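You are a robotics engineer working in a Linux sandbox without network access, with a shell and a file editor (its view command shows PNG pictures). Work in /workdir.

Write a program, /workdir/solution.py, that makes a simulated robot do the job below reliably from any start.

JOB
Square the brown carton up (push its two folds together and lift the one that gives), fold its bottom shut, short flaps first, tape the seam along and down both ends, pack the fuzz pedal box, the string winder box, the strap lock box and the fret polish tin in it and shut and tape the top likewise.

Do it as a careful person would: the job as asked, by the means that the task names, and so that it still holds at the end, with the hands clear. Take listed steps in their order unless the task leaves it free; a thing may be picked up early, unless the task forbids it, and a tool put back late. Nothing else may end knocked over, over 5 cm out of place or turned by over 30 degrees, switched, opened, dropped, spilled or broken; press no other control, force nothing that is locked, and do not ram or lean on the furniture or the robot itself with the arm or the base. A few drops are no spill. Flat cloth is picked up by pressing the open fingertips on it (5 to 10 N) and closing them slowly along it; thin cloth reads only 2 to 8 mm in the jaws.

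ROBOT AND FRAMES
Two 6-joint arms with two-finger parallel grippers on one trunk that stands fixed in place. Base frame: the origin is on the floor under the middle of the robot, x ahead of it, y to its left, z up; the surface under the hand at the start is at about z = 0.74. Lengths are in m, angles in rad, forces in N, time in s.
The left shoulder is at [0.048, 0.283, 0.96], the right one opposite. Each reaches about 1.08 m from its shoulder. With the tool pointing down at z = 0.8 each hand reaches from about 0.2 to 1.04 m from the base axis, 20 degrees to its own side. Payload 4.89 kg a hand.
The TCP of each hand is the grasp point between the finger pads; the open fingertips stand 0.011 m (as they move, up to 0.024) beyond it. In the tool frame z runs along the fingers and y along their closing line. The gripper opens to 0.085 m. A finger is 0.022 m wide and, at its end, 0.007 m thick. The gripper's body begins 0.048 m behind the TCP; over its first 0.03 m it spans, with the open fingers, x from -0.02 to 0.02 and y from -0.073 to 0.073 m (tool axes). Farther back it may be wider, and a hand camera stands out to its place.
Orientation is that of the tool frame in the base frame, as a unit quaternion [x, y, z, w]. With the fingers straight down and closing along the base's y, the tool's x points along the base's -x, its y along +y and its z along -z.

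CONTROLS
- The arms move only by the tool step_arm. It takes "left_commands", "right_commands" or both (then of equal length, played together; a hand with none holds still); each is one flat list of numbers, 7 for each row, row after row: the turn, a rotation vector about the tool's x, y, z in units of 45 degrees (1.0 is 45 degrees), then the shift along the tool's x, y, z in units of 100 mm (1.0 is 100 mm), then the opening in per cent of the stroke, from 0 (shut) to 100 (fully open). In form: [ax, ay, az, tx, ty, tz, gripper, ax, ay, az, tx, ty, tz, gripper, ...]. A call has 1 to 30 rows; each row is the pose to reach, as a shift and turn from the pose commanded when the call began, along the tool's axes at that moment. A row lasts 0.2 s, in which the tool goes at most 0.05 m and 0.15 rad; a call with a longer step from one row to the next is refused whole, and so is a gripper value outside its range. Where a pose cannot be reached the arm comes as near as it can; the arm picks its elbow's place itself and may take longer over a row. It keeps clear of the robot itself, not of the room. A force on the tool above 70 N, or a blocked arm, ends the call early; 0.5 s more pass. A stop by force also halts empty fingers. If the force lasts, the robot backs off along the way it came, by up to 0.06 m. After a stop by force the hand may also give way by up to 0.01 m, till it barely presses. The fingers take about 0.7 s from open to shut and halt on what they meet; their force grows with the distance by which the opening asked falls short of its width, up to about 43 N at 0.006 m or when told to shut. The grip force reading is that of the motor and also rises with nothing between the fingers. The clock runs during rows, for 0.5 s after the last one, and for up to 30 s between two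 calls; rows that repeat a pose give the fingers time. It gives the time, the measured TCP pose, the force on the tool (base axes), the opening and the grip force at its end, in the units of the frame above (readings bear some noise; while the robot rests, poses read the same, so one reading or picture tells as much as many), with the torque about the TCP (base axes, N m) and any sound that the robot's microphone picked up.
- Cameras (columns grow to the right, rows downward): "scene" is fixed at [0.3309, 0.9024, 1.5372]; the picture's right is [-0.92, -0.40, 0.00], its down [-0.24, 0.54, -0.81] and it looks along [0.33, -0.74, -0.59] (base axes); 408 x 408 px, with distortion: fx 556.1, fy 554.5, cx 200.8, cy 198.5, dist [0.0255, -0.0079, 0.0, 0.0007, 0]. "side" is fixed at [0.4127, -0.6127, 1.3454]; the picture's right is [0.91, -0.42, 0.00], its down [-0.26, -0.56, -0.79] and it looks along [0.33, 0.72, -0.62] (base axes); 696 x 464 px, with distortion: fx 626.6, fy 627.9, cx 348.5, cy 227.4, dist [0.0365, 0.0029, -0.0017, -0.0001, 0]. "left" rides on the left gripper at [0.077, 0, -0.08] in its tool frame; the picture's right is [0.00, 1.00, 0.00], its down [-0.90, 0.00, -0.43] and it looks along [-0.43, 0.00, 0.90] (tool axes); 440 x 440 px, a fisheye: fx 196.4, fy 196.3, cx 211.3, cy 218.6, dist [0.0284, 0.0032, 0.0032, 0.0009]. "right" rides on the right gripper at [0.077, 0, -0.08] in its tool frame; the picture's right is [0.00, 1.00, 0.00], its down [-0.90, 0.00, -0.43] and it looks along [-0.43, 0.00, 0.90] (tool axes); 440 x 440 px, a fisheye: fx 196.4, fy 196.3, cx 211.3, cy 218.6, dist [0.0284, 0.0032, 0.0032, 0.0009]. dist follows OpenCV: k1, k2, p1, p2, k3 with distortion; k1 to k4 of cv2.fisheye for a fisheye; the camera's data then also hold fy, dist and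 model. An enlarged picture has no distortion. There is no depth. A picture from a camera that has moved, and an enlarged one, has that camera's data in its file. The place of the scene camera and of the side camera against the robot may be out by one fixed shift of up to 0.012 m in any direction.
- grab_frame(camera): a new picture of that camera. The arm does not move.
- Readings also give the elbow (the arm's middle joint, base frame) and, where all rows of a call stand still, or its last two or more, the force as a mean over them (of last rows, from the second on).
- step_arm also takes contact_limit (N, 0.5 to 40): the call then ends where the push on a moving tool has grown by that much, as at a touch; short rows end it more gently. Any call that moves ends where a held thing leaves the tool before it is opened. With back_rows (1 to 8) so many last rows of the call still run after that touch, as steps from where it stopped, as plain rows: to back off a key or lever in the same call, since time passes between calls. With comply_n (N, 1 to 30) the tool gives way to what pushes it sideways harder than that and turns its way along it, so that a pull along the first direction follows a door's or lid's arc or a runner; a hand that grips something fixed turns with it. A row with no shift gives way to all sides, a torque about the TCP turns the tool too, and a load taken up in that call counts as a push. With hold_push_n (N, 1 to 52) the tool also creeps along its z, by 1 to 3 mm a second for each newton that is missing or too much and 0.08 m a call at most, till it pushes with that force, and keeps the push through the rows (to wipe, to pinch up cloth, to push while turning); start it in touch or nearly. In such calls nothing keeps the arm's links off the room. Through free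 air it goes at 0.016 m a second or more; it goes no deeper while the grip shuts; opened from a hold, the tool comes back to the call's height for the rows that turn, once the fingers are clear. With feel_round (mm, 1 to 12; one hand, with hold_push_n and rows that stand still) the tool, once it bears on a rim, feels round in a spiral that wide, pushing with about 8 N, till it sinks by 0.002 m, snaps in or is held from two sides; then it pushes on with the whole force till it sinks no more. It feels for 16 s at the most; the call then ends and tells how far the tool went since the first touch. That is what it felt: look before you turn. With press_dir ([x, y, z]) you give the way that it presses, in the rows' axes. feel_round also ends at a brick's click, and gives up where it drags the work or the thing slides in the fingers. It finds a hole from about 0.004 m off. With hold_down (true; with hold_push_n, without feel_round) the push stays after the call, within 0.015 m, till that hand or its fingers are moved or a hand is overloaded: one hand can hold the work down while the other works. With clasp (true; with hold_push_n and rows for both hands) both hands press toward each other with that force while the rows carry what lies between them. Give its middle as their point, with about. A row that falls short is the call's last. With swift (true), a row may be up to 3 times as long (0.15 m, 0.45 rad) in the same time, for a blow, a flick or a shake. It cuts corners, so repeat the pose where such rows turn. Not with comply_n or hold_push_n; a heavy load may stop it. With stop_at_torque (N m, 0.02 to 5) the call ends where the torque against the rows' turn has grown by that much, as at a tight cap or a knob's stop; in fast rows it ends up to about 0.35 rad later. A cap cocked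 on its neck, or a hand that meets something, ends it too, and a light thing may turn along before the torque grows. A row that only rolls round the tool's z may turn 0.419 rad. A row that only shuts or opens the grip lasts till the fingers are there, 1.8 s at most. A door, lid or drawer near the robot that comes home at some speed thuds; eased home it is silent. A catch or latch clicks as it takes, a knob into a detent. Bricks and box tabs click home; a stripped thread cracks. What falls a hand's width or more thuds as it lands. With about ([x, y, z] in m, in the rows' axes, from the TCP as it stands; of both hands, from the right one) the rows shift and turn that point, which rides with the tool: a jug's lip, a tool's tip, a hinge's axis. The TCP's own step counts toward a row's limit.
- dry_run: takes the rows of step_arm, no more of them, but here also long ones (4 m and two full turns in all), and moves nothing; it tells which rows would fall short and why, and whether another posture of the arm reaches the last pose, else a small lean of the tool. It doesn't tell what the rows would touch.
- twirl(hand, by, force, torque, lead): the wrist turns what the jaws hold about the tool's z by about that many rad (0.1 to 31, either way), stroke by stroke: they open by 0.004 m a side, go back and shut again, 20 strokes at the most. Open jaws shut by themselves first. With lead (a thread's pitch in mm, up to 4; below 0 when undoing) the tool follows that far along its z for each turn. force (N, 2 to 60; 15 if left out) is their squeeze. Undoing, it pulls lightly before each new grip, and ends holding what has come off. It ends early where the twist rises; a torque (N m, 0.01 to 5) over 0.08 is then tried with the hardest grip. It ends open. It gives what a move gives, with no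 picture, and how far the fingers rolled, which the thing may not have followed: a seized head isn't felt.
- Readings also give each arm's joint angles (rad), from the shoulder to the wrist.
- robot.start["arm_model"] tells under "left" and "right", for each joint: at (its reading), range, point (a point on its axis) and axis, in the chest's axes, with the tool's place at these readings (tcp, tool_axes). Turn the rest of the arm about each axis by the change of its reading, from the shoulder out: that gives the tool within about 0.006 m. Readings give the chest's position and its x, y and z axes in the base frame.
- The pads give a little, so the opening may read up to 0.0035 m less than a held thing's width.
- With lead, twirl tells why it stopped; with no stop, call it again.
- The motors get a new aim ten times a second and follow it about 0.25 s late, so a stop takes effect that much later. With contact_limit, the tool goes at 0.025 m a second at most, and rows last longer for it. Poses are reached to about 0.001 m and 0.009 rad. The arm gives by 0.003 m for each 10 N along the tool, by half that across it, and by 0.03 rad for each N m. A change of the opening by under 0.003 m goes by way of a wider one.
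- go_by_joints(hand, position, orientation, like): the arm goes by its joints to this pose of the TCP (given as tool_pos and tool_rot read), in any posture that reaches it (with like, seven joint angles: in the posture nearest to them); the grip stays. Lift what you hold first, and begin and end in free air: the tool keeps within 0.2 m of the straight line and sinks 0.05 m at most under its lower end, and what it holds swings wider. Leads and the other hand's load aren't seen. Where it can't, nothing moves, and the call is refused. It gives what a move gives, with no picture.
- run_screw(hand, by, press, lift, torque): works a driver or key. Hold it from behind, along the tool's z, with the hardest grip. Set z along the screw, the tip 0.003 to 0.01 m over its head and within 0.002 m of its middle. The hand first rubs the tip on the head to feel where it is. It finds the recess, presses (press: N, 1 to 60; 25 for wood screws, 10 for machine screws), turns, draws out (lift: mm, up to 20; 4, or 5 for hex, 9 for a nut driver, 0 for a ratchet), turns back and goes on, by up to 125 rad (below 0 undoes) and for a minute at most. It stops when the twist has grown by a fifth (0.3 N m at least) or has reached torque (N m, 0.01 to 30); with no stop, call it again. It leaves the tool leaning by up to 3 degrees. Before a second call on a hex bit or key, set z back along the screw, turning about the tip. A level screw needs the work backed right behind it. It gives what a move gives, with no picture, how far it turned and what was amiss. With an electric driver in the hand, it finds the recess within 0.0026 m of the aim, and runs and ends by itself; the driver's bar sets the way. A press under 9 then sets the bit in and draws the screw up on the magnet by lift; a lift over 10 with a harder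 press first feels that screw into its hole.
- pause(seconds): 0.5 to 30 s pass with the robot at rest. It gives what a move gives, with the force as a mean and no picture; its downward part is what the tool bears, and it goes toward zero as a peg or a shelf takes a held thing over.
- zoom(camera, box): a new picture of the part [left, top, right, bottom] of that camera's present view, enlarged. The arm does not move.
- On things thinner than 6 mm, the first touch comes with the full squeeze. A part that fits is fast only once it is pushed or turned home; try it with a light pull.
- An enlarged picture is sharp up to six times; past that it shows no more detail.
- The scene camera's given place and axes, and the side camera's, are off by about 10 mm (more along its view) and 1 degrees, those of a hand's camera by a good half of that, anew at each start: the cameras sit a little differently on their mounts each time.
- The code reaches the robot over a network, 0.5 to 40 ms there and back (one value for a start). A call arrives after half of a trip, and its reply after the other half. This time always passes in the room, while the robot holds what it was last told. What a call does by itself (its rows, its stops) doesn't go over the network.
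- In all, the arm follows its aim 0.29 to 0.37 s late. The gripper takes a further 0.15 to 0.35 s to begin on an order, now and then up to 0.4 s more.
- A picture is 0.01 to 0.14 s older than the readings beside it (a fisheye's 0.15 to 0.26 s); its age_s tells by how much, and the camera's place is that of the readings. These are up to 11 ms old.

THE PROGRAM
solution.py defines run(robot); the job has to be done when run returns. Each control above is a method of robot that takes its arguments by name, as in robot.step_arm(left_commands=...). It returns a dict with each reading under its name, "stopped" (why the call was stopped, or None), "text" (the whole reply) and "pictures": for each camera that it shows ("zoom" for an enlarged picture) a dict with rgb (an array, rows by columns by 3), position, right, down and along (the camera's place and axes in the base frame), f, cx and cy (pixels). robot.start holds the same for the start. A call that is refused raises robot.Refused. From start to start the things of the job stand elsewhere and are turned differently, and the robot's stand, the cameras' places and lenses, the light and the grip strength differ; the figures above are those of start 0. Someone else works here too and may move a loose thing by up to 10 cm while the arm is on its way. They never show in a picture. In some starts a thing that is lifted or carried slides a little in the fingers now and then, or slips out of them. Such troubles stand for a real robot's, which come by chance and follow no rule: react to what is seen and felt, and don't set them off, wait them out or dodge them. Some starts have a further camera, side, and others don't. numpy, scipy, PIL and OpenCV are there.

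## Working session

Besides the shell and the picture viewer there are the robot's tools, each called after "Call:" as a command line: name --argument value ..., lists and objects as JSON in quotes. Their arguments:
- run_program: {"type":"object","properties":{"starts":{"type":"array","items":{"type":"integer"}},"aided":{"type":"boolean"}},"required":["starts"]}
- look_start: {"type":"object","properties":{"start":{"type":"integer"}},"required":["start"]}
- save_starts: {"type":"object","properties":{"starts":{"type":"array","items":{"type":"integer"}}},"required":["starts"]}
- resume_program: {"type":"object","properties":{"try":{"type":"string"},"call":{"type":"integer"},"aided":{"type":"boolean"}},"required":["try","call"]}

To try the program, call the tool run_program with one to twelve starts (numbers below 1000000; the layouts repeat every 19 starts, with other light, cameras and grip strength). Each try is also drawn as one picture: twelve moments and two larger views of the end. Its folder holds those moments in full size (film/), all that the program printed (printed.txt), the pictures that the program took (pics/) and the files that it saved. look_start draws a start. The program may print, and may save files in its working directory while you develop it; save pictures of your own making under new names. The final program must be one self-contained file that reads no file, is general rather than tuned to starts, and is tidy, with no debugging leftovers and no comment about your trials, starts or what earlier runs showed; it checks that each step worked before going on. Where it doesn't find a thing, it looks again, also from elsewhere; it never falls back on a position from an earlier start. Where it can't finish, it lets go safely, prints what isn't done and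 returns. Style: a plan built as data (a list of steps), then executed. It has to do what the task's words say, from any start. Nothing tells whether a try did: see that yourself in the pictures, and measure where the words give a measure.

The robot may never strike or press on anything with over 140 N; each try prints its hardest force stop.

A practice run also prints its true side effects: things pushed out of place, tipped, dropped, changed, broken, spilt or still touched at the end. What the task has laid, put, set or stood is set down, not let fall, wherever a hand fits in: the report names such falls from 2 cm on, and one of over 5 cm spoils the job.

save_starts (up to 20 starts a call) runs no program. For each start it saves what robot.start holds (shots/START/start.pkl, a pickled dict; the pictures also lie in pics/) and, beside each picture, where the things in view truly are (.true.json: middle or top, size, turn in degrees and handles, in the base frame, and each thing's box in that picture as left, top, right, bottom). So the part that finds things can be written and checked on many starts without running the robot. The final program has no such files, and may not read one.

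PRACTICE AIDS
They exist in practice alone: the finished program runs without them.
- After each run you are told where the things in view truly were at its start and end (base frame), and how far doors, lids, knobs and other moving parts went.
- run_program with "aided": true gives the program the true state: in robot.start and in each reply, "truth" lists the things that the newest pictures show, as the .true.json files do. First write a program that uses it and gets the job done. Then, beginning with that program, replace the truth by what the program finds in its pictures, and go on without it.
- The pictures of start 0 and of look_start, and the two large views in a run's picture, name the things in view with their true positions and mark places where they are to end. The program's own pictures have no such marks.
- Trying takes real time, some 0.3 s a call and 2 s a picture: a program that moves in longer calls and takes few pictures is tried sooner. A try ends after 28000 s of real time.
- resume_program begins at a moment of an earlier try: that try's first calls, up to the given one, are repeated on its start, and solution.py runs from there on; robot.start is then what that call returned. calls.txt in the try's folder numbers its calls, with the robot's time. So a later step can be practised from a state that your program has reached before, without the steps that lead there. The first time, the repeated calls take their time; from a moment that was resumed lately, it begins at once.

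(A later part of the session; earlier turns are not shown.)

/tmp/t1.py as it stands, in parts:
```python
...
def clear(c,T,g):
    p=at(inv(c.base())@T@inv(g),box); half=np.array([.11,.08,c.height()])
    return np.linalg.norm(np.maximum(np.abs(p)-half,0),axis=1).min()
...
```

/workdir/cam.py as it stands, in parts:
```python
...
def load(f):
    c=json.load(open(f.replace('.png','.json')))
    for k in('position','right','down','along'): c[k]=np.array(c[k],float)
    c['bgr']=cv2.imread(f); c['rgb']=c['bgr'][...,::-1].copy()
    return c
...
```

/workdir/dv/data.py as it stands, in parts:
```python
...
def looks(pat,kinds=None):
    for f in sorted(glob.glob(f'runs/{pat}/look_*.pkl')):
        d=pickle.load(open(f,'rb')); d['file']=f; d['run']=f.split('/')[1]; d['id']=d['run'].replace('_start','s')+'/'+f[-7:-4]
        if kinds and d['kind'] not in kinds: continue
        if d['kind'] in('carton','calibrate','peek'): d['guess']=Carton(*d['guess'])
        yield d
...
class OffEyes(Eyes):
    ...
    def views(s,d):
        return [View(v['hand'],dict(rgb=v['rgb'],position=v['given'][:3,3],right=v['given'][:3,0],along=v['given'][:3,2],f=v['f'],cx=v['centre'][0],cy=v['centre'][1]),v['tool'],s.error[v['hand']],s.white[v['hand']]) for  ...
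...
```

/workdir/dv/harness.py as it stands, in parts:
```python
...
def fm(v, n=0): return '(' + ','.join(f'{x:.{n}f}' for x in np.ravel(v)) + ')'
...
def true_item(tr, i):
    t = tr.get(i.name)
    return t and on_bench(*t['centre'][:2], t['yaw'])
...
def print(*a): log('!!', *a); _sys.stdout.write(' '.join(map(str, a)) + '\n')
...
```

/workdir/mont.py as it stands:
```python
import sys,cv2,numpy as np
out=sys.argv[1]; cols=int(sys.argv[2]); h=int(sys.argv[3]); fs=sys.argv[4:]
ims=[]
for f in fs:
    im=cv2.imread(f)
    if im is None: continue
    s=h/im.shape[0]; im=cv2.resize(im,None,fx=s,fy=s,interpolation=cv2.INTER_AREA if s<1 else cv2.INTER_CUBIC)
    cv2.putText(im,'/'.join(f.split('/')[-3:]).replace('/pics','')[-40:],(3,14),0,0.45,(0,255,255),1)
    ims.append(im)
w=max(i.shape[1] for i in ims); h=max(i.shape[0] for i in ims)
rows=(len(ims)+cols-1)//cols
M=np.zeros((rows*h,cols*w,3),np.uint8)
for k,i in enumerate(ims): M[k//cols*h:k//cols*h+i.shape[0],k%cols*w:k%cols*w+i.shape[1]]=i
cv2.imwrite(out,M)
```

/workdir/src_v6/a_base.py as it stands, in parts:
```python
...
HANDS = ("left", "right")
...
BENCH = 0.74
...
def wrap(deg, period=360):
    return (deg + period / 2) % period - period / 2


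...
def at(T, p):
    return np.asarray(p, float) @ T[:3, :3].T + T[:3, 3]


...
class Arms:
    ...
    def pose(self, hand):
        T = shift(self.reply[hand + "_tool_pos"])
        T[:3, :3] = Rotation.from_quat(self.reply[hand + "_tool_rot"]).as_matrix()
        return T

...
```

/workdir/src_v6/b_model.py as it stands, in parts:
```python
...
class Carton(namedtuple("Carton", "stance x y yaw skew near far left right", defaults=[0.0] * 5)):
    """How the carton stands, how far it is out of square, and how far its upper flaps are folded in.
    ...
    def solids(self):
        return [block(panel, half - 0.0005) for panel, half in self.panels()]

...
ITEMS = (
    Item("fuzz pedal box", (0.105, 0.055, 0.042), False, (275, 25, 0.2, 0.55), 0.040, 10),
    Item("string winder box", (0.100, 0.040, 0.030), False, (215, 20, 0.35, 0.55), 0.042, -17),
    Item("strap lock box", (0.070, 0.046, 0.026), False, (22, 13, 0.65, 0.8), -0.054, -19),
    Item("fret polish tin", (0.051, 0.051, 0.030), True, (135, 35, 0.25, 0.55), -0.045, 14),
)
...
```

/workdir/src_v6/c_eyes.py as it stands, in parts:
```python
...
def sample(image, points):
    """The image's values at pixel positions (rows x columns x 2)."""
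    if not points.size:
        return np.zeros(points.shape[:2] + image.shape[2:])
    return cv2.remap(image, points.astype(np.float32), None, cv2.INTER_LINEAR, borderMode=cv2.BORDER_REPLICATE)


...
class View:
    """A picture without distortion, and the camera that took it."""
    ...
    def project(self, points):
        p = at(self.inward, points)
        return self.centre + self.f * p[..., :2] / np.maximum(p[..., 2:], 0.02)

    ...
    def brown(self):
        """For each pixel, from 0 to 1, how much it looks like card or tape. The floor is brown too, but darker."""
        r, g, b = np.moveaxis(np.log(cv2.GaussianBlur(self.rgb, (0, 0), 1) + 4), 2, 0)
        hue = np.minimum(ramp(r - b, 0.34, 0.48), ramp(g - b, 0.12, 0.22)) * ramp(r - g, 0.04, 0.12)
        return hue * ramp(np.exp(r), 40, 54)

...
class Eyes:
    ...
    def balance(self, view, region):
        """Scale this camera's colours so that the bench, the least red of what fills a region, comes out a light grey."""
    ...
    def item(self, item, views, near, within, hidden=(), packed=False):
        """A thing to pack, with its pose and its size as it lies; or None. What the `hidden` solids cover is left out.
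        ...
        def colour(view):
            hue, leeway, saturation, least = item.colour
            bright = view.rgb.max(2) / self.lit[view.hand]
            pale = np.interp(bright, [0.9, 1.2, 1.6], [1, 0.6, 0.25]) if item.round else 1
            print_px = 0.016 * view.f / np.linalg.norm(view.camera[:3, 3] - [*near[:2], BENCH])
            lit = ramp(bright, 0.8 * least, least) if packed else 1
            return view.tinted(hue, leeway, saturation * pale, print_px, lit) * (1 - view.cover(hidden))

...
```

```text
truly, at the end (base frame, m): brown carton middle [0.717, -0.183, 0.792], turned 168.0 degrees; fuzz pedal box middle [0.778, -0.079, 0.768], turned -12.0 degrees; brown carton inside top [0.732, -0.113, 0.748], turned 168.0 degrees; string winder box middle [0.762, -0.151, 0.762], turned -12.0 degrees; strap lock box middle [0.667, -0.145, 0.76], turned 166.0 degrees; fret polish tin middle [0.69, -0.079, 0.762], turned -61.0 degrees; brown carton back top flap middle [0.735, -0.076, 0.843], turned to 90.3 degrees (shut 90.0, open 0.0); brown carton front top flap middle [0.725, -0.148, 0.843], turned to 90.2 degrees (shut 90.0, open 0.0); brown carton right top flap middle [0.665, -0.097, 0.839], turned to 90.0 degrees (shut 90.0, open 0.0); brown carton left top flap middle [0.794, -0.127, 0.839], turned to 90.0 degrees (shut 90.0, open 0.0); brown carton back wall middle [0.742, -0.041, 0.792], turned to 92.4 degrees (shut 90.0, open 0.0); brown carton right wall middle [0.63, -0.091, 0.792], turned to 87.6 degrees (shut 90.0, open 0.0); brown carton left wall middle [0.829, -0.133, 0.792], turned to 87.6 degrees (shut 90.0, open 0.0); brown carton back bottom flap middle [0.735, -0.076, 0.742], turned to 90.0 degrees (shut 90.0, open 0.0);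 brown carton front bottom flap middle [0.725, -0.148, 0.742], turned to 90.0 degrees (shut 90.0, open 0.0); brown carton right bottom flap middle [0.665, -0.097, 0.745], turned to 89.7 degrees (shut 90.0, open 0.0)
truly, parts that move: brown carton back bottom flap turns from 90 (shut) to 0 (open) degrees: 0 at the start, -1.4 to 90.4 on the way, 90 at the end; brown carton right bottom flap turns from 90 (shut) to 0 (open) degrees: -0 at the start, -0 to 113.3 on the way, 89.7 at the end; brown carton back wall turns from 90 (shut) to 0 (open) degrees: 178 at the start, 45 to 178 on the way, 92.4 at the end; brown carton right wall turns from 90 (shut) to 0 (open) degrees: 2 at the start, 2 to 135 on the way, 87.6 at the end; brown carton left wall turns from 90 (shut) to 0 (open) degrees: 2 at the start, 2 to 135 on the way, 87.6 at the end; brown carton left top flap turns from 90 (shut) to 0 (open) degrees: 0 at the start, -0.2 to 117.2 on the way, 90 at the end; brown carton left bottom flap turns from 90 (shut) to 0 (open) degrees: 0 at the start, 0 to 114.7 on the way, 89.7 at the end; brown carton right top flap turns from 90 (shut) to 0 (open) degrees: -0 at the start, -0 to 119.1 on the way, 90 at the end
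The carton is packed, shut and taped.

start 3006: the program ran to its end; ended at 1124 s after 381 calls; force stops 0; side effects: none; picture: runs/074_start3006/film.png
truly, at the start (base frame, m): brown carton middle [0.679, -0.084, 0.742], turned -76.0 degrees; fuzz pedal box middle [0.652, 0.091, 0.761], turned 162.0 degrees; brown carton inside top [0.636, -0.095, 0.813], turned -76.0 degrees; string winder box middle [0.819, 0.131, 0.755], turned -101.0 degrees; strap lock box middle [0.59, 0.22, 0.753], turned -123.0 degrees; fret polish tin middle [0.705, 0.183, 0.755], turned 10.0 degrees; brown carton front bottom flap middle [0.595, -0.105, 0.742], turned to 0.0 degrees (shut 90.0, open 0.0); brown carton back bottom flap middle [0.628, -0.241, 0.751], turned to 0.0 degrees (shut 90.0, open 0.0); brown carton left bottom flap middle [0.592, -0.074, 0.748], turned to 0.0 degrees (shut 90.0, open 0.0); brown carton right bottom flap middle [0.639, -0.269, 0.744], turned to -0.0 degrees (shut 90.0, open 0.0); brown carton back wall middle [0.712, -0.22, 0.751], turned to 178.0 degrees (shut 90.0, open 0.0); brown carton left wall middle [0.672, -0.055, 0.748], turned to 2.0 degrees (shut 90.0, open 0.0); bass knob middle [0.602, 0.36, 0.749], turned -90.0 degrees; brown carton right wall middle [0.719, -0.25, 0.744], turned to 2.0 degrees (shut 90.0, open 0.0); bridge thumb nut middle [0.546, 0.36, 0.75], turned -90.0 degrees; bass knob middle [0.546, 0.305, 0.749], turned -90.0 degrees
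truly, at the end (base frame, m): brown carton middle [0.663, -0.201, 0.792], turned 163.0 degrees; fuzz pedal box middle [0.729, -0.102, 0.768], turned 163.0 degrees; brown carton inside top [0.684, -0.132, 0.748], turned 163.0 degrees; string winder box middle [0.711, -0.174, 0.762], turned 163.0 degrees; strap lock box middle [0.617, -0.159, 0.76], turned 160.0 degrees; fret polish tin middle [0.648, -0.097, 0.762], turned -52.0 degrees; brown carton back top flap middle [0.69, -0.096, 0.843], turned to 90.2 degrees (shut 90.0, open 0.0); brown carton front top flap middle [0.674, -0.167, 0.843], turned to 90.2 degrees (shut 90.0, open 0.0); brown carton right top flap middle [0.619, -0.111, 0.839], turned to 89.9 degrees (shut 90.0, open 0.0); brown carton left top flap middle [0.745, -0.152, 0.839], turned to 89.9 degrees (shut 90.0, open 0.0); brown carton back wall middle [0.7, -0.062, 0.792], turned to 92.2 degrees (shut 90.0, open 0.0); brown carton right wall middle [0.584, -0.102, 0.792], turned to 87.8 degrees (shut 90.0, open 0.0); brown carton left wall middle [0.779, -0.161, 0.792], turned to 87.8 degrees (shut 90.0, open 0.0); brown carton back bottom flap middle [0.69, -0.096, 0.742], turned to 90.0 degrees (shut 90.0, open 0.0); brown carton front bottom flap middle [0.674, -0.167, 0.742], turned to 90.0 degrees (shut 90.0, open 0.0); brown carton right bottom flap middle [0.619, -0.111, 0.745], turned to 89.7 degrees (shut 90.0, open 0.0)
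truly, parts that move: brown carton front bottom flap turns from 90 (shut) to 0 (open) degrees: 0 at the start, 0 to 90.3 on the way, 90 at the end; brown carton back bottom flap turns from 90 (shut) to 0 (open) degrees: 0 at the start, -1.4 to 90.4 on the way, 90 at the end; brown carton left bottom flap turns from 90 (shut) to 0 (open) degrees: 0 at the start, 0 to 113.6 on the way, 89.7 at the end; brown carton right bottom flap turns from 90 (shut) to 0 (open) degrees: -0 at the start, -0 to 112.7 on the way, 89.7 at the end; brown carton back wall turns from 90 (shut) to 0 (open) degrees: 178 at the start, 45.5 to 178 on the way, 92.2 at the end; brown carton left wall turns from 90 (shut) to 0 (open) degrees: 2 at the start, 2 to 134.5 on the way, 87.8 at the end; brown carton right wall turns from 90 (shut) to 0 (open) degrees: 2 at the start, 2 to 134.5 on the way, 87.8 at the end; brown carton right top flap turns from 90 (shut) to 0 (open) degrees: -0 at the start, -0 to 119.5 on the way, 89.9 at the end
The carton is packed, shut and taped.

start 3007: the program ran to its end; ended at 1132 s after 375 calls; force stops 0; side effects: none; picture: runs/074_start3007/film.png
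truly, at the start (base frame, m): brown carton middle [0.763, -0.08, 0.742], turned -90.0 degrees; fuzz pedal box middle [0.7, 0.09, 0.761], turned 0.0 degrees; brown carton inside top [0.718, -0.08, 0.813], turned -90.0 degrees; string winder box middle [0.897, 0.135, 0.755], turned -77.0 degrees; strap lock box middle [0.703, 0.228, 0.753], turned 76.0 degrees; fret polish tin middle [0.808, 0.146, 0.755], turned -55.0 degrees; bass knob middle [0.652, 0.36, 0.749], turned -90.0 degrees; bass knob middle [0.652, 0.415, 0.749], turned -90.0 degrees; thumb rest middle [0.76, 0.385, 0.749], turned 0.0 degrees; bridge thumb nut middle [0.596, 0.36, 0.75], turned -90.0 degrees; bridge thumb nut middle [0.596, 0.415, 0.75], turned -90.0 degrees; bass knob middle [0.652, 0.47, 0.749], turned -90.0 degrees; bass knob middle [0.596, 0.305, 0.749], turned -90.0 degrees; control plate middle [0.78, 0.452, 0.752], turned 0.0 degrees; bridge thumb nut middle [0.596, 0.47, 0.75], turned -90.0 degrees; bridge saddle middle [0.54, 0.36, 0.749], turned -90.0 degrees
truly, at the end (base frame, m): brown carton middle [0.726, -0.183, 0.792], turned 168.0 degrees; fuzz pedal box middle [0.784, -0.079, 0.768], turned -12.0 degrees; brown carton inside top [0.742, -0.113, 0.748], turned 168.0 degrees; string winder box middle [0.778, -0.153, 0.762], turned -12.0 degrees; strap lock box middle [0.675, -0.146, 0.76], turned -13.0 degrees; fret polish tin middle [0.699, -0.079, 0.762], turned -87.0 degrees; brown carton front top flap middle [0.734, -0.148, 0.843], turned to 90.2 degrees (shut 90.0, open 0.0); brown carton back top flap middle [0.744, -0.076, 0.843], turned to 90.2 degrees (shut 90.0, open 0.0); brown carton right top flap middle [0.674, -0.097, 0.839], turned to 89.9 degrees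 (shut 90.0, open 0.0); brown carton left top flap middle [0.803, -0.128, 0.839], turned to 89.9 degrees (shut 90.0, open 0.0); brown carton back wall middle [0.751, -0.042, 0.792], turned to 92.6 degrees (shut 90.0, open 0.0); brown carton right wall middle [0.639, -0.091, 0.792], turned to 87.4 degrees (shut 90.0, open 0.0); brown carton left wall middle [0.838, -0.134, 0.792], turned to 87.4 degrees (shut 90.0, open 0.0); brown carton front bottom flap middle [0.734, -0.148, 0.742], turned to 90.0 degrees (shut 90.0, open 0.0); red tape gun middle [0.807, -0.423, 0.769], turned 5.0 degrees; brown carton back bottom flap middle [0.744, -0.076, 0.742], turned to 90.0 degrees (shut 90.0, open 0.0)
truly, parts that move: brown carton back bottom flap turns from 90 (shut) to 0 (open) degrees: 0 at the start, -1.4 to 90.3 on the way, 90 at the end; brown carton back wall turns from 90 (shut) to 0 (open) degrees: 178 at the start, 45.6 to 178 on the way, 92.6 at the end; brown carton left wall turns from 90 (shut) to 0 (open) degrees: 2 at the start, 2 to 134.4 on the way, 87.4 at the end; brown carton left top flap turns from 90 (shut) to 0 (open) degrees: 0 at the start, -0.1 to 116.8 on the way, 89.9 at the end; brown carton left bottom flap turns from 90 (shut) to 0 (open) degrees: 0 at the start, 0 to 113.8 on the way, 89.7 at the end; brown carton back top flap turns from 90 (shut) to 0 (open) degrees: 0 at the start, -0.7 to 90.4 on the way, 90.2 at the end; brown carton front top flap turns from 90 (shut) to 0 (open) degrees: 0 at the start, -1.5 to 90.4 on the way, 90.2 at the end; brown carton front bottom flap turns from 90 (shut) to 0 (open) degrees: 0 at the start, -0.1 to 90.3 on the way, 90 at the end
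The carton is packed, shut and taped.

start 3008: the program ran to its end; ended at 1122 s after 377 calls; force stops 0; side effects: none; picture: runs/074_start3008/film.png
truly, at the start (base frame, m): brown carton middle [0.813, -0.13, 0.742], turned -90.0 degrees; fuzz pedal box middle [0.75, 0.04, 0.761], turned 0.0 degrees; brown carton inside top [0.768, -0.13, 0.813], turned -90.0 degrees; string winder box middle [0.921, 0.155, 0.755], turned 74.0 degrees; strap lock box middle [0.736, 0.175, 0.753], turned -157.0 degrees; fret polish tin middle [0.84, 0.125, 0.755], turned -90.0 degrees; bridge thumb nut middle [0.646, 0.31, 0.75], turned -90.0 degrees; bridge thumb nut middle [0.646, 0.365, 0.75], turned -90.0 degrees; bridge saddle middle [0.59, 0.31, 0.749], turned -90.0 degrees; bass knob middle [0.702, 0.31, 0.749], turned -90.0 degrees; bass knob middle [0.646, 0.255, 0.749], turned -90.0 degrees; bridge saddle middle [0.59, 0.365, 0.749], turned -90.0 degrees; bass knob middle [0.702, 0.365, 0.749], turned -90.0 degrees; brown carton back bottom flap middle [0.727, -0.27, 0.751], turned to 0.0 degrees (shut 90.0, open 0.0); bridge saddle middle [0.59, 0.255, 0.749], turned -90.0 degrees; bridge thumb nut middle [0.646, 0.42, 0.75], turned -90.0 degrees
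truly, at the end (base frame, m): brown carton middle [0.766, -0.236, 0.792], turned 168.0 degrees; fuzz pedal box middle [0.825, -0.133, 0.768], turned -13.0 degrees; brown carton inside top [0.782, -0.166, 0.748], turned 168.0 degrees; string winder box middle [0.812, -0.206, 0.762], turned -13.0 degrees; strap lock box middle [0.714, -0.2, 0.76], turned 168.0 degrees; fret polish tin middle [0.739, -0.133, 0.762], turned -76.0 degrees; brown carton front top flap middle [0.774, -0.202, 0.843], turned to 90.2 degrees (shut 90.0, open 0.0); brown carton back top flap middle [0.784, -0.13, 0.843], turned to 90.3 degrees (shut 90.0, open 0.0); brown carton right top flap middle [0.714, -0.151, 0.839], turned to 89.9 degrees (shut 90.0, open 0.0); brown carton left top flap middle [0.843, -0.181, 0.839], turned to 89.9 degrees (shut 90.0, open 0.0); brown carton back wall middle [0.791, -0.095, 0.792], turned to 92.4 degrees (shut 90.0, open 0.0); brown carton right wall middle [0.679, -0.144, 0.792], turned to 87.6 degrees (shut 90.0, open 0.0); brown carton left wall middle [0.878, -0.187, 0.792], turned to 87.6 degrees (shut 90.0, open 0.0); brown carton front bottom flap middle [0.774, -0.202, 0.742], turned to 90.0 degrees (shut 90.0, open 0.0); brown carton back bottom flap middle [0.784, -0.13, 0.742], turned to 90.0 degrees (shut 90.0, open 0.0); red tape gun middle [0.858, -0.472, 0.769], turned 5.0 degrees
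truly, parts that move: brown carton back bottom flap turns from 90 (shut) to 0 (open) degrees: 0 at the start, -1.4 to 90.4 on the way, 90 at the end; brown carton back wall turns from 90 (shut) to 0 (open) degrees: 178 at the start, 45 to 178 on the way, 92.4 at the end; brown carton left wall turns from 90 (shut) to 0 (open) degrees: 2 at the start, 2 to 135 on the way, 87.6 at the end; brown carton left top flap turns from 90 (shut) to 0 (open) degrees: 0 at the start, -0.1 to 115.2 on the way, 89.9 at the end; brown carton left bottom flap turns from 90 (shut) to 0 (open) degrees: 0 at the start, 0 to 115.2 on the way, 89.7 at the end; brown carton back top flap turns from 90 (shut) to 0 (open) degrees: 0 at the start, -1 to 90.4 on the way, 90.3 at the end; brown carton front top flap turns from 90 (shut) to 0 (open) degrees: 0 at the start, -1.2 to 90.4 on the way, 90.2 at the end; brown carton front bottom flap turns from 90 (shut) to 0 (open) degrees: 0 at the start, 0 to 90.4 on the way, 90 at the end
The carton is packed, shut and taped.

start 3009: the program ran to its end; ended at 1207 s after 399 calls; force stops 0; side effects: none; picture: runs/074_start3009/film.png
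truly, at the start (base frame, m): brown carton middle [0.698, -0.035, 0.742], turned -105.0 degrees; fuzz pedal box middle [0.632, 0.159, 0.761], turned -98.0 degrees; brown carton inside top [0.655, -0.023, 0.813], turned -105.0 degrees; string winder box middle [0.868, 0.226, 0.755], turned -4.0 degrees; strap lock box middle [0.717, 0.165, 0.753], turned 72.0 degrees; fret polish tin middle [0.759, 0.255, 0.755], turned -179.0 degrees; brown carton back bottom flap middle [0.578, -0.147, 0.751], turned to 0.0 degrees (shut 90.0, open 0.0); brown carton right bottom flap middle [0.574, -0.177, 0.744], turned to -0.0 degrees (shut 90.0, open 0.0); brown carton back wall middle [0.662, -0.17, 0.751], turned to 178.0 degrees (shut 90.0, open 0.0); brown carton right wall middle [0.654, -0.199, 0.744], turned to 2.0 degrees (shut 90.0, open 0.0); brown carton front bottom flap middle [0.615, -0.012, 0.742], turned to 0.0 degrees (shut 90.0, open 0.0); brown carton left bottom flap middle [0.627, 0.016, 0.748], turned to 0.0 degrees (shut 90.0, open 0.0); bass knob middle [0.546, 0.355, 0.749], turned -90.0 degrees; bridge saddle middle [0.49, 0.355, 0.749], turned -90.0 degrees; brown carton left wall middle [0.706, -0.006, 0.748], turned to 2.0 degrees (shut 90.0, open 0.0); brown carton back top flap middle [0.745, -0.193, 0.751], turned to 0.0 degrees (shut 90.0, open 0.0)
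truly, at the end (base frame, m): brown carton middle [0.656, -0.144, 0.792], turned 168.0 degrees; fuzz pedal box middle [0.716, -0.041, 0.768], turned -12.0 degrees; brown carton inside top [0.672, -0.074, 0.748], turned 168.0 degrees; string winder box middle [0.702, -0.113, 0.762], turned -12.0 degrees; strap lock box middle [0.608, -0.108, 0.76], turned -12.0 degrees; fret polish tin middle [0.63, -0.041, 0.762], turned 133.0 degrees; brown carton front top flap middle [0.664, -0.109, 0.843], turned to 90.2 degrees (shut 90.0, open 0.0); brown carton back top flap middle [0.673, -0.038, 0.843], turned to 90.3 degrees (shut 90.0, open 0.0); brown carton right top flap middle [0.604, -0.058, 0.839], turned to 90.0 degrees (shut 90.0, open 0.0); brown carton left top flap middle [0.733, -0.089, 0.839], turned to 89.9 degrees (shut 90.0, open 0.0); brown carton back wall middle [0.681, -0.003, 0.792], turned to 92.6 degrees (shut 90.0, open 0.0); brown carton right wall middle [0.569, -0.052, 0.792], turned to 87.4 degrees (shut 90.0, open 0.0); brown carton left wall middle [0.768, -0.095, 0.792], turned to 87.4 degrees (shut 90.0, open 0.0); brown carton front bottom flap middle [0.664, -0.109, 0.742], turned to 90.0 degrees (shut 90.0, open 0.0); brown carton back bottom flap middle [0.673, -0.038, 0.742], turned to 90.0 degrees (shut 90.0, open 0.0); brown carton left bottom flap middle [0.733, -0.089, 0.745], turned to 89.7 degrees (shut 90.0, open 0.0)
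truly, parts that move: brown carton back bottom flap turns from 90 (shut) to 0 (open) degrees: 0 at the start, -1.4 to 90.4 on the way, 90 at the end; brown carton right bottom flap turns from 90 (shut) to 0 (open) degrees: -0 at the start, -0 to 114 on the way, 89.7 at the end; brown carton back wall turns from 90 (shut) to 0 (open) degrees: 178 at the start, 45.2 to 178 on the way, 92.6 at the end; brown carton right wall turns from 90 (shut) to 0 (open) degrees: 2 at the start, 2 to 134.8 on the way, 87.4 at the end; brown carton front bottom flap turns from 90 (shut) to 0 (open) degrees: 0 at the start, -0.3 to 90.4 on the way, 90 at the end; brown carton left bottom flap turns from 90 (shut) to 0 (open) degrees: 0 at the start, 0 to 113.8 on the way, 89.7 at the end; brown carton left wall turns from 90 (shut) to 0 (open) degrees: 2 at the start, 2 to 134.8 on the way, 87.4 at the end; brown carton back top flap turns from 90 (shut) to 0 (open) degrees: 0 at the start, -1 to 90.4 on the way, 90.3 at the end
pack the strap lock box: what the left hand held slipped out
The carton is packed, shut and taped.

start 3010: the program ran to its end; ended at 1203 s after 404 calls; force stops 0; side effects: none; picture: runs/074_start3010/film.png
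truly, at the start (base frame, m): brown carton middle [0.763, -0.209, 0.742], turned -99.0 degrees; fuzz pedal box middle [0.66, -0.024, 0.761], turned -156.0 degrees; brown carton inside top [0.719, -0.202, 0.813], turned -99.0 degrees; string winder box middle [0.801, 0.067, 0.755], turned -163.0 degrees; strap lock box middle [0.703, 0.12, 0.753], turned -81.0 degrees; fret polish tin middle [0.914, 0.081, 0.755], turned 33.0 degrees; brown carton back bottom flap middle [0.656, -0.333, 0.751], turned to 0.0 degrees (shut 90.0, open 0.0); brown carton right bottom flap middle [0.655, -0.364, 0.744], turned to -0.0 degrees (shut 90.0, open 0.0); brown carton back wall middle [0.741, -0.347, 0.751], turned to 178.0 degrees (shut 90.0, open 0.0); brown carton right wall middle [0.737, -0.377, 0.744], turned to 2.0 degrees (shut 90.0, open 0.0); bridge saddle middle [0.54, 0.205, 0.749], turned -90.0 degrees; bass knob middle [0.596, 0.205, 0.749], turned -90.0 degrees; brown carton front bottom flap middle [0.678, -0.195, 0.742], turned to 0.0 degrees (shut 90.0, open 0.0); brown carton left bottom flap middle [0.687, -0.166, 0.748], turned to 0.0 degrees (shut 90.0, open 0.0); bridge saddle middle [0.54, 0.26, 0.749], turned -90.0 degrees; bridge thumb nut middle [0.596, 0.26, 0.75], turned -90.0 degrees
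truly, at the end (base frame, m): brown carton middle [0.707, -0.308, 0.792], turned 158.0 degrees; fuzz pedal box middle [0.782, -0.215, 0.768], turned 158.0 degrees; brown carton inside top [0.733, -0.242, 0.748], turned 158.0 degrees; string winder box middle [0.758, -0.286, 0.762], turned 159.0 degrees; strap lock box middle [0.666, -0.264, 0.76], turned -24.0 degrees; fret polish tin middle [0.697, -0.201, 0.762], turned 1.0 degrees; brown carton front top flap middle [0.72, -0.275, 0.843], turned to 90.2 degrees (shut 90.0, open 0.0); brown carton back top flap middle [0.741, -0.206, 0.843], turned to 90.3 degrees (shut 90.0, open 0.0); brown carton right top flap middle [0.669, -0.215, 0.839], turned to 89.9 degrees (shut 90.0, open 0.0); brown carton left top flap middle [0.791, -0.266, 0.839], turned to 89.9 degrees (shut 90.0, open 0.0); brown carton back wall middle [0.754, -0.173, 0.792], turned to 92.4 degrees (shut 90.0, open 0.0); brown carton right wall middle [0.636, -0.203, 0.792], turned to 87.6 degrees (shut 90.0, open 0.0); brown carton left wall middle [0.825, -0.278, 0.792], turned to 87.6 degrees (shut 90.0, open 0.0); brown carton front bottom flap middle [0.72, -0.275, 0.742], turned to 90.0 degrees (shut 90.0, open 0.0); brown carton back bottom flap middle [0.741, -0.206, 0.742], turned to 90.0 degrees (shut 90.0, open 0.0); brown carton left bottom flap middle [0.791, -0.266, 0.745], turned to 89.7 degrees (shut 90.0, open 0.0)
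truly, parts that move: brown carton back bottom flap turns from 90 (shut) to 0 (open) degrees: 0 at the start, -1.4 to 90.3 on the way, 90 at the end; brown carton right bottom flap turns from 90 (shut) to 0 (open) degrees: -0 at the start, -0 to 113.4 on the way, 89.7 at the end; brown carton back wall turns from 90 (shut) to 0 (open) degrees: 178 at the start, 45 to 178 on the way, 92.4 at the end; brown carton right wall turns from 90 (shut) to 0 (open) degrees: 2 at the start, 2 to 135 on the way, 87.6 at the end; brown carton front bottom flap turns from 90 (shut) to 0 (open) degrees: 0 at the start, -0.2 to 90.3 on the way, 90 at the end; brown carton left bottom flap turns from 90 (shut) to 0 (open) degrees: 0 at the start, 0 to 114.3 on the way, 89.7 at the end; brown carton left wall turns from 90 (shut) to 0 (open) degrees: 2 at the start, 2 to 135 on the way, 87.6 at the end; brown carton right top flap turns from 90 (shut) to 0 (open) degrees: -0 at the start, -0 to 118.4 on the way, 89.9 at the end
pack the strap lock box: what the left hand held slipped out
The carton is packed, shut and taped.

start 3011: the program ran to its end; ended at 1150 s after 375 calls; force stops 0; side effects: none; picture: runs/074_start3011/film.png
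truly, at the start (base frame, m): brown carton middle [0.763, -0.13, 0.742], turned -90.0 degrees; fuzz pedal box middle [0.708, 0.059, 0.761], turned 159.0 degrees; brown carton inside top [0.718, -0.13, 0.813], turned -90.0 degrees; string winder box middle [0.858, 0.059, 0.755], turned 167.0 degrees; strap lock box middle [0.644, 0.187, 0.753], turned 117.0 degrees; fret polish tin middle [0.834, 0.167, 0.755], turned 97.0 degrees; brown carton back bottom flap middle [0.677, -0.27, 0.751], turned to 0.0 degrees (shut 90.0, open 0.0); brown carton right bottom flap middle [0.681, -0.3, 0.744], turned to -0.0 degrees (shut 90.0, open 0.0); brown carton front bottom flap middle [0.677, -0.13, 0.742], turned to 0.0 degrees (shut 90.0, open 0.0); bridge saddle middle [0.54, 0.255, 0.749], turned -90.0 degrees; brown carton left bottom flap middle [0.681, -0.1, 0.748], turned to 0.0 degrees (shut 90.0, open 0.0); bridge saddle middle [0.54, 0.31, 0.749], turned -90.0 degrees; bass knob middle [0.596, 0.255, 0.749], turned -90.0 degrees; bridge thumb nut middle [0.596, 0.31, 0.75], turned -90.0 degrees; brown carton back wall middle [0.763, -0.27, 0.751], turned to 178.0 degrees (shut 90.0, open 0.0); bridge saddle middle [0.54, 0.365, 0.749], turned -90.0 degrees
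truly, at the end (base frame, m): brown carton middle [0.723, -0.237, 0.792], turned 168.0 degrees; fuzz pedal box middle [0.782, -0.133, 0.768], turned 168.0 degrees; brown carton inside top [0.738, -0.166, 0.748], turned 168.0 degrees; string winder box middle [0.768, -0.206, 0.762], turned 167.0 degrees; strap lock box middle [0.671, -0.2, 0.76], turned 168.0 degrees; fret polish tin middle [0.693, -0.133, 0.762], turned 22.0 degrees; brown carton front top flap middle [0.73, -0.202, 0.843], turned to 90.2 degrees (shut 90.0, open 0.0); brown carton back top flap middle [0.739, -0.13, 0.843], turned to 90.3 degrees (shut 90.0, open 0.0); brown carton right top flap middle [0.67, -0.15, 0.839], turned to 89.9 degrees (shut 90.0, open 0.0); brown carton left top flap middle [0.799, -0.181, 0.839], turned to 89.9 degrees (shut 90.0, open 0.0); brown carton back wall middle [0.747, -0.095, 0.792], turned to 92.6 degrees (shut 90.0, open 0.0); brown carton right wall middle [0.635, -0.144, 0.792], turned to 87.4 degrees (shut 90.0, open 0.0); brown carton left wall middle [0.834, -0.187, 0.792], turned to 87.4 degrees (shut 90.0, open 0.0); brown carton front bottom flap middle [0.73, -0.202, 0.742], turned to 90.0 degrees (shut 90.0, open 0.0); brown carton back bottom flap middle [0.739, -0.13, 0.742], turned to 90.0 degrees (shut 90.0, open 0.0); red tape gun middle [0.808, -0.474, 0.769], turned 5.0 degrees
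truly, parts that move: brown carton back bottom flap turns from 90 (shut) to 0 (open) degrees: 0 at the start, -1.5 to 90.3 on the way, 90 at the end; brown carton right bottom flap turns from 90 (shut) to 0 (open) degrees: -0 at the start, -0 to 113.5 on the way, 89.7 at the end; brown carton front bottom flap turns from 90 (shut) to 0 (open) degrees: 0 at the start, -0.1 to 90.3 on the way, 90 at the end; brown carton left bottom flap turns from 90 (shut) to 0 (open) degrees: 0 at the start, 0 to 112.8 on the way, 89.7 at the end; brown carton back wall turns from 90 (shut) to 0 (open) degrees: 178 at the start, 45.2 to 178 on the way, 92.6 at the end; brown carton right wall turns from 90 (shut) to 0 (open) degrees: 2 at the start, 2 to 134.8 on the way, 87.4 at the end; brown carton left wall turns from 90 (shut) to 0 (open) degrees: 2 at the start, 2 to 134.8 on the way, 87.4 at the end; brown carton left top flap turns from 90 (shut) to 0 (open) degrees: 0 at the start, -0.3 to 116.4 on the way, 89.9 at the end
The carton is packed, shut and taped.
```

```bash
cd /workdir; ls runs/074_start3002 runs/074_start3002/pics | head -20; ls runs/074_start3002/pics | tail -16; tail -22 runs/074_start3002/calls.txt | cut -c1-200; echo; tail -75 runs/074_start3001/calls.txt | cut -c1-170
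```

```text
runs/074_start3002:
calls.txt
film
film.png
pics
printed.txt
solution.py

runs/074_start3002/pics:
000_left.json
000_left.png
000_right.json
000_right.png
000_scene.json
000_scene.png
000_side.json
000_side.png
002_zoom.json
002_zoom.png
003_zoom.json
238_zoom.json
238_zoom.png
239_zoom.json
239_zoom.png
241_zoom.json
241_zoom.png
242_zoom.json
242_zoom.png
244_zoom.json
244_zoom.png
245_zoom.json
245_zoom.png
247_zoom.json
247_zoom.png
248_zoom.json
248_zoom.png
189 577.5 s step_arm
190 579.6 s step_arm
191 586.2 s step_arm
192 587.9 s step_arm
193 589.8 s step_arm
194 590.9 s step_arm
195 592.0 s step_arm
196 593.6 s step_arm
197 599.5 s step_arm
198 599.6 s zoom
199 599.6 s zoom
200 605.1 s step_arm
201 605.1 s zoom
202 605.1 s zoom
203 610.9 s step_arm
204 610.9 s zoom
205 611.0 s zoom
206 616.6 s step_arm
207 616.6 s zoom
208 616.6 s zoom
209 619.0 s step_arm
210 623.7 s step_arm

263 785.0 s step_arm
264 785.0 s zoom
265 791.0 s step_arm
266 791.0 s zoom
267 798.2 s step_arm
268 800.5 s step_arm
269 800.5 s zoom
270 803.9 s step_arm
271 806.3 s step_arm
272 807.8 s step_arm
273 811.2 s step_arm
274 812.7 s step_arm
275 819.4 s step_arm
276 821.7 s step_arm
277 826.3 s step_arm
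278 826.3 s zoom
279 831.2 s step_arm
280 831.3 s zoom
281 836.0 s step_arm
282 836.0 s zoom
283 840.7 s step_arm
284 840.7 s zoom
285 846.6 s step_arm
286 846.6 s zoom
287 851.3 s step_arm
288 851.3 s zoom
289 856.0 s step_arm
290 856.0 s zoom
291 860.9 s step_arm
292 860.9 s zoom
293 869.0 s step_arm
294 871.2 s step_arm
295 871.3 s zoom
296 874.7 s step_arm
297 877.1 s step_arm
298 878.6 s step_arm
299 884.4 s step_arm
300 890.2 s step_arm
301 891.9 s step_arm
302 893.8 s step_arm
303 899.6 s step_arm
304 901.2 s step_arm
305 903.4 s step_arm
306 904.9 s step_arm
307 911.5 s step_arm
308 913.8 s step_arm
309 918.4 s step_arm
310 918.4 s zoom
311 923.4 s step_arm
312 923.4 s zoom
313 928.1 s step_arm
314 928.1 s zoom
315 932.8 s step_arm
316 932.9 s zoom
317 937.5 s step_arm
318 937.6 s zoom
319 942.4 s step_arm
320 942.5 s zoom
321 950.1 s step_arm
322 951.1 s step_arm
323 951.1 s zoom
324 954.3 s step_arm
325 955.8 s step_arm
326 962.5 s step_arm
327 963.5 s step_arm
328 968.1 s step_arm
329 968.1 s zoom
330 973.2 s step_arm
331 973.2 s zoom
332 977.9 s step_arm
333 977.9 s zoom
334 982.6 s step_arm
335 982.6 s zoom
336 984.3 s step_arm
337 989.0 s step_arm
```

```bash
cd /workdir && P=runs/074_start3002/pics; python3 mont.py v/a.png 3 400 $P/238_zoom.png $P/239_zoom.png $P/241_zoom.png $P/242_zoom.png $P/244_zoom.png $P/245_zoom.png $P/247_zoom.png $P/248_zoom.png $P/002_zoom.png; cat $P/241_zoom.json; ls $P | grep png | tr '\n' ' '
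```

```text
{"position": [0.6095, 0.2685, 1.0613], "right": [0.0196, 0.9951, -0.0968], "down": [0.6746, 0.0583, 0.7359], "along": [0.7379, -0.0797, -0.6701], "f": 294.2, "cx": 247.5, "cy": 452.8, "age_s": 0.206}000_left.png 000_right.png 000_scene.png 000_side.png 002_zoom.png 003_zoom.png 007_zoom.png 011_zoom.png 015_zoom.png 019_zoom.png 023_zoom.png 027_zoom.png 040_zoom.png 041_zoom.png 051_zoom.png 052_zoom.png 068_zoom.png 069_zoom.png 084_zoom.png 085_zoom.png 095_zoom.png 096_zoom.png 106_zoom.png 107_zoom.png 116_zoom.png 117_zoom.png 134_zoom.png 135_zoom.png 137_zoom.png 142_right.png 155_zoom.png 157_zoom.png 159_zoom.png 164_right.png 172_right.png 206_zoom.png 209_zoom.png 211_zoom.png 224_zoom.png 225_zoom.png 238_zoom.png 239_zoom.png 241_zoom.png 242_zoom.png 244_zoom.png 245_zoom.png 247_zoom.png 248_zoom.png 
```

View /workdir/v/a.png

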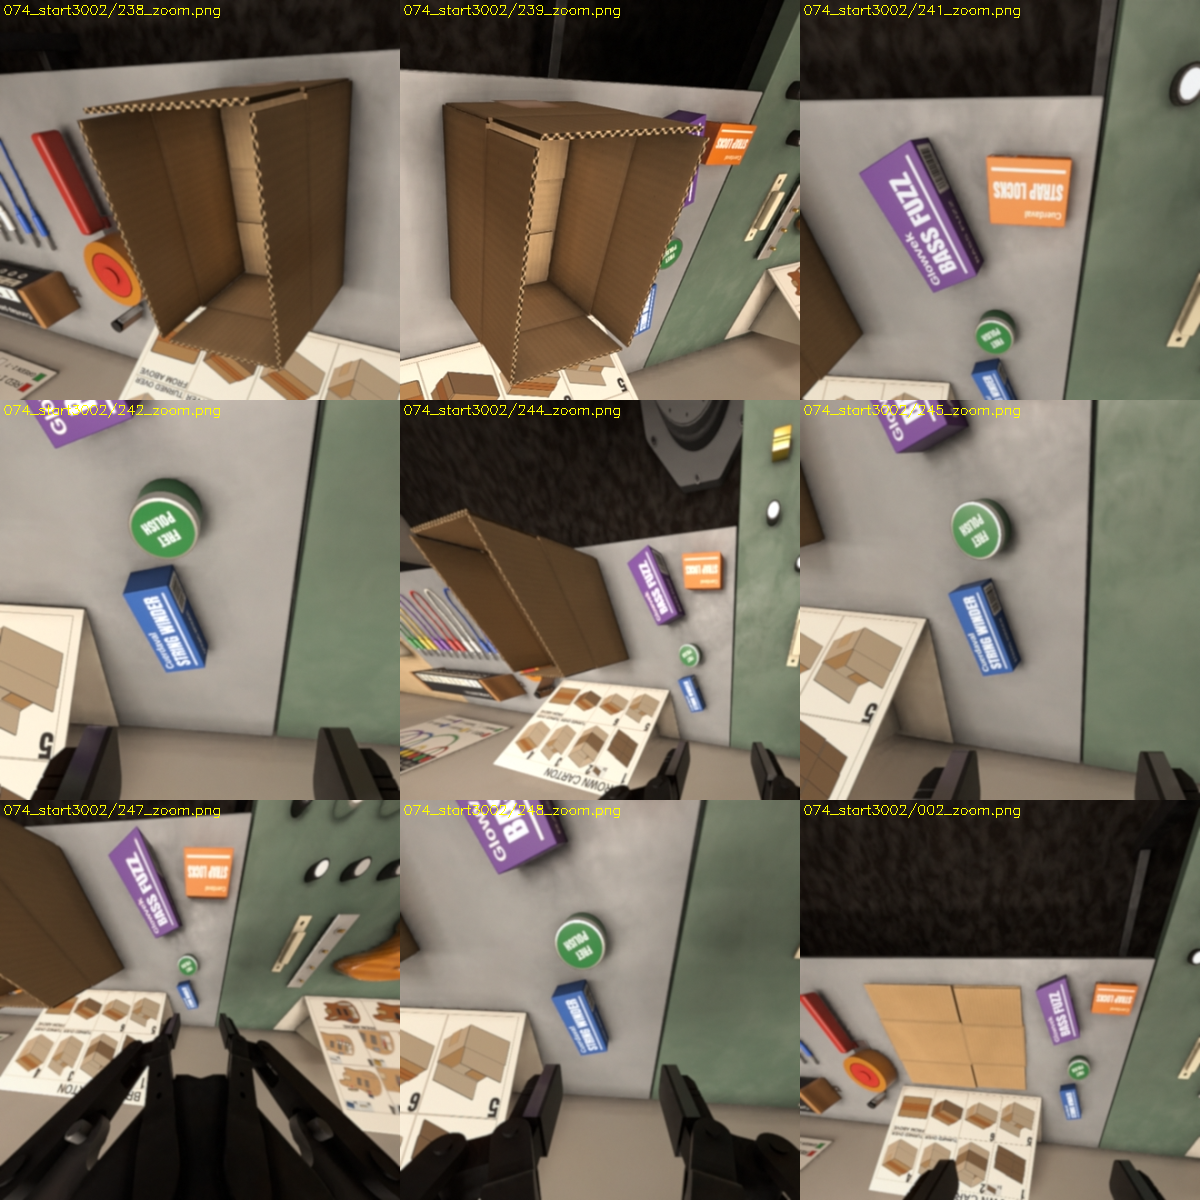

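```bash
cd /workdir && cat > dv/plain.py <<'E'
"""views from the pictures of a plain (unaided) run; the cameras' errors are left out"""
exec(open('/workdir/dv/data.py').read())
def pic(run,name):
    d=json.load(open(f'runs/{run}/pics/{name}.json')); d['rgb']=cv2.imread(f'runs/{run}/pics/{name}.png')[...,::-1].copy(); return d
class PlainEyes(Eyes):
    def __init__(s,run):
        s.run=run; s.error=dict.fromkeys(HANDS,np.eye(4)); s.white=dict.fromkeys(HANDS,np.ones(3)); s.lit=dict.fromkeys(HANDS,150.)
        for h,n in zip(HANDS,(2,3)):
            s.balance(s.view(n,h),[(x, y, BENCH) for x in np.arange(0.6, 0.9, 0.005) for y in np.arange(-0.5, 0.1, 0.005)])
    def view(s,n,h='left'): return View(h,pic(s.run,'%03d_zoom'%n),np.eye(4),np.eye(4),s.white[h])
E
cat > /tmp/f.py <<'E'
exec(open('/workdir/dv/plain.py').read())
e=PlainEyes('074_start3002'); print(e.white)
v=e.view(7); b=v.brown()>.9; print('lit',np.median(v.rgb[b,1])); e.lit['left']=np.median(v.rgb[b,1])
C=Carton('bottom',.722,-.073,0,-2); ims=[]
for ns in ((241,242),(244,245),(247,248)):
    vs=[e.view(n) for n in ns]
    for it in ITEMS:
        NOTES.clear(); s=e.item(it,vs,np.array([.8,.25,.74]),.29,C.solids()); print(ns,it.name,NOTES,s and s.pose[:2,3])
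    v=vs[0]; P=v.project(np.array([(.656+dx,.241+dy,.766) for dx in np.linspace(-.018,.018,12) for dy in np.linspace(-.03,.03,12)]))
    hsv=sample(cv2.cvtColor(v.rgb,cv2.COLOR_RGB2HSV),P[None])[0]; print('  hsv',np.percentile(hsv,[10,50,75,90],axis=0).tolist(), np.median(sample(pic(e.run,'%03d_zoom'%ns[0])['rgb'],P[None])[0],0))
E
python3 /tmp/f.py; grep -n "def mock\|def true_item" dv/*.py | head
```

```text
{'left': array([1.01 , 0.955, 0.895]), 'right': array([1.057, 0.982, 0.911])}
lit 170.16452
(241, 242) fuzz pedal box ['spot 0.79 0 (0.79,0.48)'] [0.676 0.146]
(241, 242) string winder box ['spot 0.77 0 (0.77,0.53)'] [0.9   0.189]
(241, 242) strap lock box ['spot 0.43 0 (0.43,0.16)'] None
(241, 242) fret polish tin ['spot 0.73 0 (0.73)'] [0.796 0.196]
  hsv [[24.824743461608886, 0.059679505228996274, 233.80400543212892], [26.74789047241211, 0.5032407939434052, 237.5841293334961], [27.017348289489746, 0.582404613494873, 238.91064453125], [29.497869682312018, 0.5935297191143036, 242.8026565551758]] [240. 158. 101.]
(244, 245) fuzz pedal box ['spot 0.65 0 (0.65,0.67)'] [0.675 0.145]
(244, 245) string winder box ['spot 0.73 0 (0.73,0.65)'] [0.9   0.188]
(244, 245) strap lock box ['spot 0.00 0 (0.00,0.00)'] None
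(244, 245) fret polish tin ['spot 0.64 0 (0.64)'] [0.799 0.19 ]
  hsv [[25.524571228027344, 0.08167130202054977, 247.21929016113282], [28.79639720916748, 0.4490392953157425, 252.13709259033203], [30.175568103790283, 0.5381802469491959, 262.0744323730469], [53.47385902404789, 0.5721727550029755, 271.7031280517578]] [254. 183. 122.]
(247, 248) fuzz pedal box ['spot 0.63 0 (0.63,0.56)'] [0.677 0.147]
(247, 248) string winder box ['spot 0.77 0 (0.77,0.54)'] [0.9  0.19]
(247, 248) strap lock box ['spot 0.06 0 (0.06,0.09)'] None
(247, 248) fret polish tin ['spot 0.72 0 (0.72)'] [0.801 0.194]
  hsv [[25.415376472473145, 0.08167680650949478, 240.15688934326172], [26.50933265686035, 0.48021286725997925, 244.58551025390625], [28.581029415130615, 0.591649979352951, 249.50587463378906], [35.06059875488281, 0.6103288173675537, 254.18320617675784]] [247.  168.5 110.5]
dv/harness.py:70:def true_item(tr, i):
```

```bash
cd /workdir && cat > /tmp/st.py <<'E'
exec(open('/workdir/dv/data.py').read())
import collections
S=collections.defaultdict(list)
for run in sorted(glob.glob('runs/073_*')+glob.glob('runs/069_*')):
    run=run.split('/')[1]
    if run=='069_start579': continue
    for d in looks(run,['bench','item','inside']):
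        if not d.get('lit'): continue
        e=OffEyes(d)
        for v in e.views(d):
            hsv=cv2.cvtColor(v.rgb,cv2.COLOR_RGB2HSV)
            for it in ITEMS:
                if d['kind']!='bench' and d['item'][0]!=it.name: continue
                T=true_item(d['truth'],it); t=d['truth'].get(it.name)
                if T is None or not t or t['tilt']>5 or abs(t['centre'][2]-.74-it.size[2]/2-(.007 if d['kind']=='inside' else 0))>.003: continue
                k=.33 if it.round else .45
                P=at(T,[(x*it.size[0],y*it.size[1],0) for x in np.linspace(-k,k,14) for y in np.linspace(-k,k,14)]); P[:,2]=t['centre'][2]+it.size[2]/2
                px=v.project(P)
                if not((px>0)&(px<np.array(v.rgb.shape[1::-1]))).all(): continue
                h,s,val=sample(hsv,px[None])[0].T; m=s>=np.percentile(s,65)
                S[it.name,d['kind']=='inside'].append((np.median(wrap(h[m]-it.colour[0])),np.median(s[m]),np.median(val[m])/e.lit[v.hand],d['id']))
for k in sorted(S):
    A=np.array([r[:3] for r in S[k]]); print(k,len(A),'hue',fm(np.percentile(A[:,0],[0,5,50,95,100])),'sat',fm(np.percentile(A[:,1],[0,5,50,95,100]),2),'bright',fm(np.percentile(A[:,2],[0,5,50,95,100]),2))
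    print('    ',*['%s h%+.0f s%.2f b%.2f;'%(r[3],*r[:3]) for r in sorted(S[k],key=lambda r:r[1])[:5]])
E
python3 /tmp/st.py
```

```text
('fret polish tin', False) 97 hue (-17,-13,-4,-2,-1) sat (0.16,0.26,0.55,0.58,0.61) bright (0.58,0.76,0.91,1.03,1.18)
     069s588/268 h-17 s0.16 b1.05; 073s1226/273 h-14 s0.17 b1.18; 073s1236/272 h-15 s0.19 b1.03; 073s579/277 h-13 s0.22 b1.09; 073s1250/364 h-13 s0.25 b0.87;
('fret polish tin', True) 22 hue (-10,-10,-7,-2,-2) sat (0.25,0.26,0.37,0.42,0.42) bright (0.78,0.79,0.86,0.98,1.03)
     069s586/304 h-10 s0.25 b1.03; 069s578/292 h-9 s0.26 b0.94; 069s585/289 h-2 s0.30 b0.98; 069s572/331 h-6 s0.32 b0.91; 069s584/300 h-9 s0.33 b0.82;
('fuzz pedal box', False) 75 hue (-7,-7,-5,-4,-3) sat (0.43,0.44,0.48,0.52,0.52) bright (0.69,0.76,1.05,1.22,1.25)
     073s1249/183 h-4 s0.43 b1.24; 069s586/213 h-4 s0.44 b1.05; 069s588/180 h-5 s0.44 b1.09; 073s1249/194 h-4 s0.44 b1.11; 069s570/194 h-4 s0.44 b1.14;
('fuzz pedal box', True) 47 hue (-7,-7,-5,-4,-4) sat (0.38,0.41,0.44,0.46,0.46) bright (0.68,0.72,0.87,1.04,1.12)
     069s586/236 h-5 s0.38 b0.83; 069s586/228 h-5 s0.40 b0.88; 073s579/215 h-6 s0.41 b1.09; 069s583/229 h-4 s0.41 b0.86; 073s579/223 h-5 s0.42 b0.97;
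('strap lock box', False) 79 hue (1,2,3,7,8) sat (0.60,0.65,0.73,0.76,0.78) bright (1.05,1.29,1.62,1.85,1.93)
     069s570/183 h+8 s0.60 b1.65; 073s1237/187 h+6 s0.60 b1.48; 073s1237/242 h+7 s0.63 b1.48; 069s586/185 h+7 s0.65 b1.56; 069s588/235 h+5 s0.65 b1.53;
('strap lock box', True) 46 hue (-0,0,1,3,3) sat (0.64,0.65,0.68,0.71,0.72) bright (1.21,1.26,1.45,1.69,1.73)
     069s588/263 h+2 s0.64 b1.42; 069s588/253 h+3 s0.64 b1.40; 073s1237/260 h+2 s0.65 b1.39; 073s1237/270 h+1 s0.66 b1.21; 069s570/255 h+2 s0.66 b1.62;
('string winder box', False) 82 hue (4,4,5,6,7) sat (0.54,0.57,0.61,0.66,0.68) bright (0.65,0.80,1.23,1.39,1.44)
     069s570/222 h+6 s0.54 b0.89; 073s1234/178 h+5 s0.55 b1.34; 069s578/224 h+6 s0.56 b1.30; 069s578/187 h+5 s0.57 b1.32; 073s1237/187 h+5 s0.57 b1.23;
('string winder box', True) 23 hue (6,6,7,7,8) sat (0.51,0.52,0.54,0.56,0.56) bright (1.01,1.07,1.13,1.22,1.30)
     069s570/236 h+7 s0.51 b1.16; 073s579/241 h+8 s0.52 b1.22; 069s588/233 h+6 s0.52 b1.13; 069s586/254 h+7 s0.52 b1.11; 073s1237/240 h+7 s0.52 b1.11;
```

```bash
cd /workdir && P=runs/074_start3001/pics; L=$(ls $P/*_zoom.png | tail -26); echo $L | sed "s#$P/##g"; python3 mont.py v/a.png 6 230 $L
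```

```text
297_zoom.png 299_zoom.png 308_zoom.png 310_zoom.png 312_zoom.png 315_zoom.png 325_zoom.png 327_zoom.png 329_zoom.png 331_zoom.png 333_zoom.png 336_zoom.png 338_zoom.png 340_zoom.png 343_zoom.png 359_zoom.png 361_zoom.png 363_zoom.png 365_zoom.png 367_zoom.png 369_zoom.png 373_zoom.png 379_zoom.png 381_zoom.png 383_zoom.png 385_zoom.png
```

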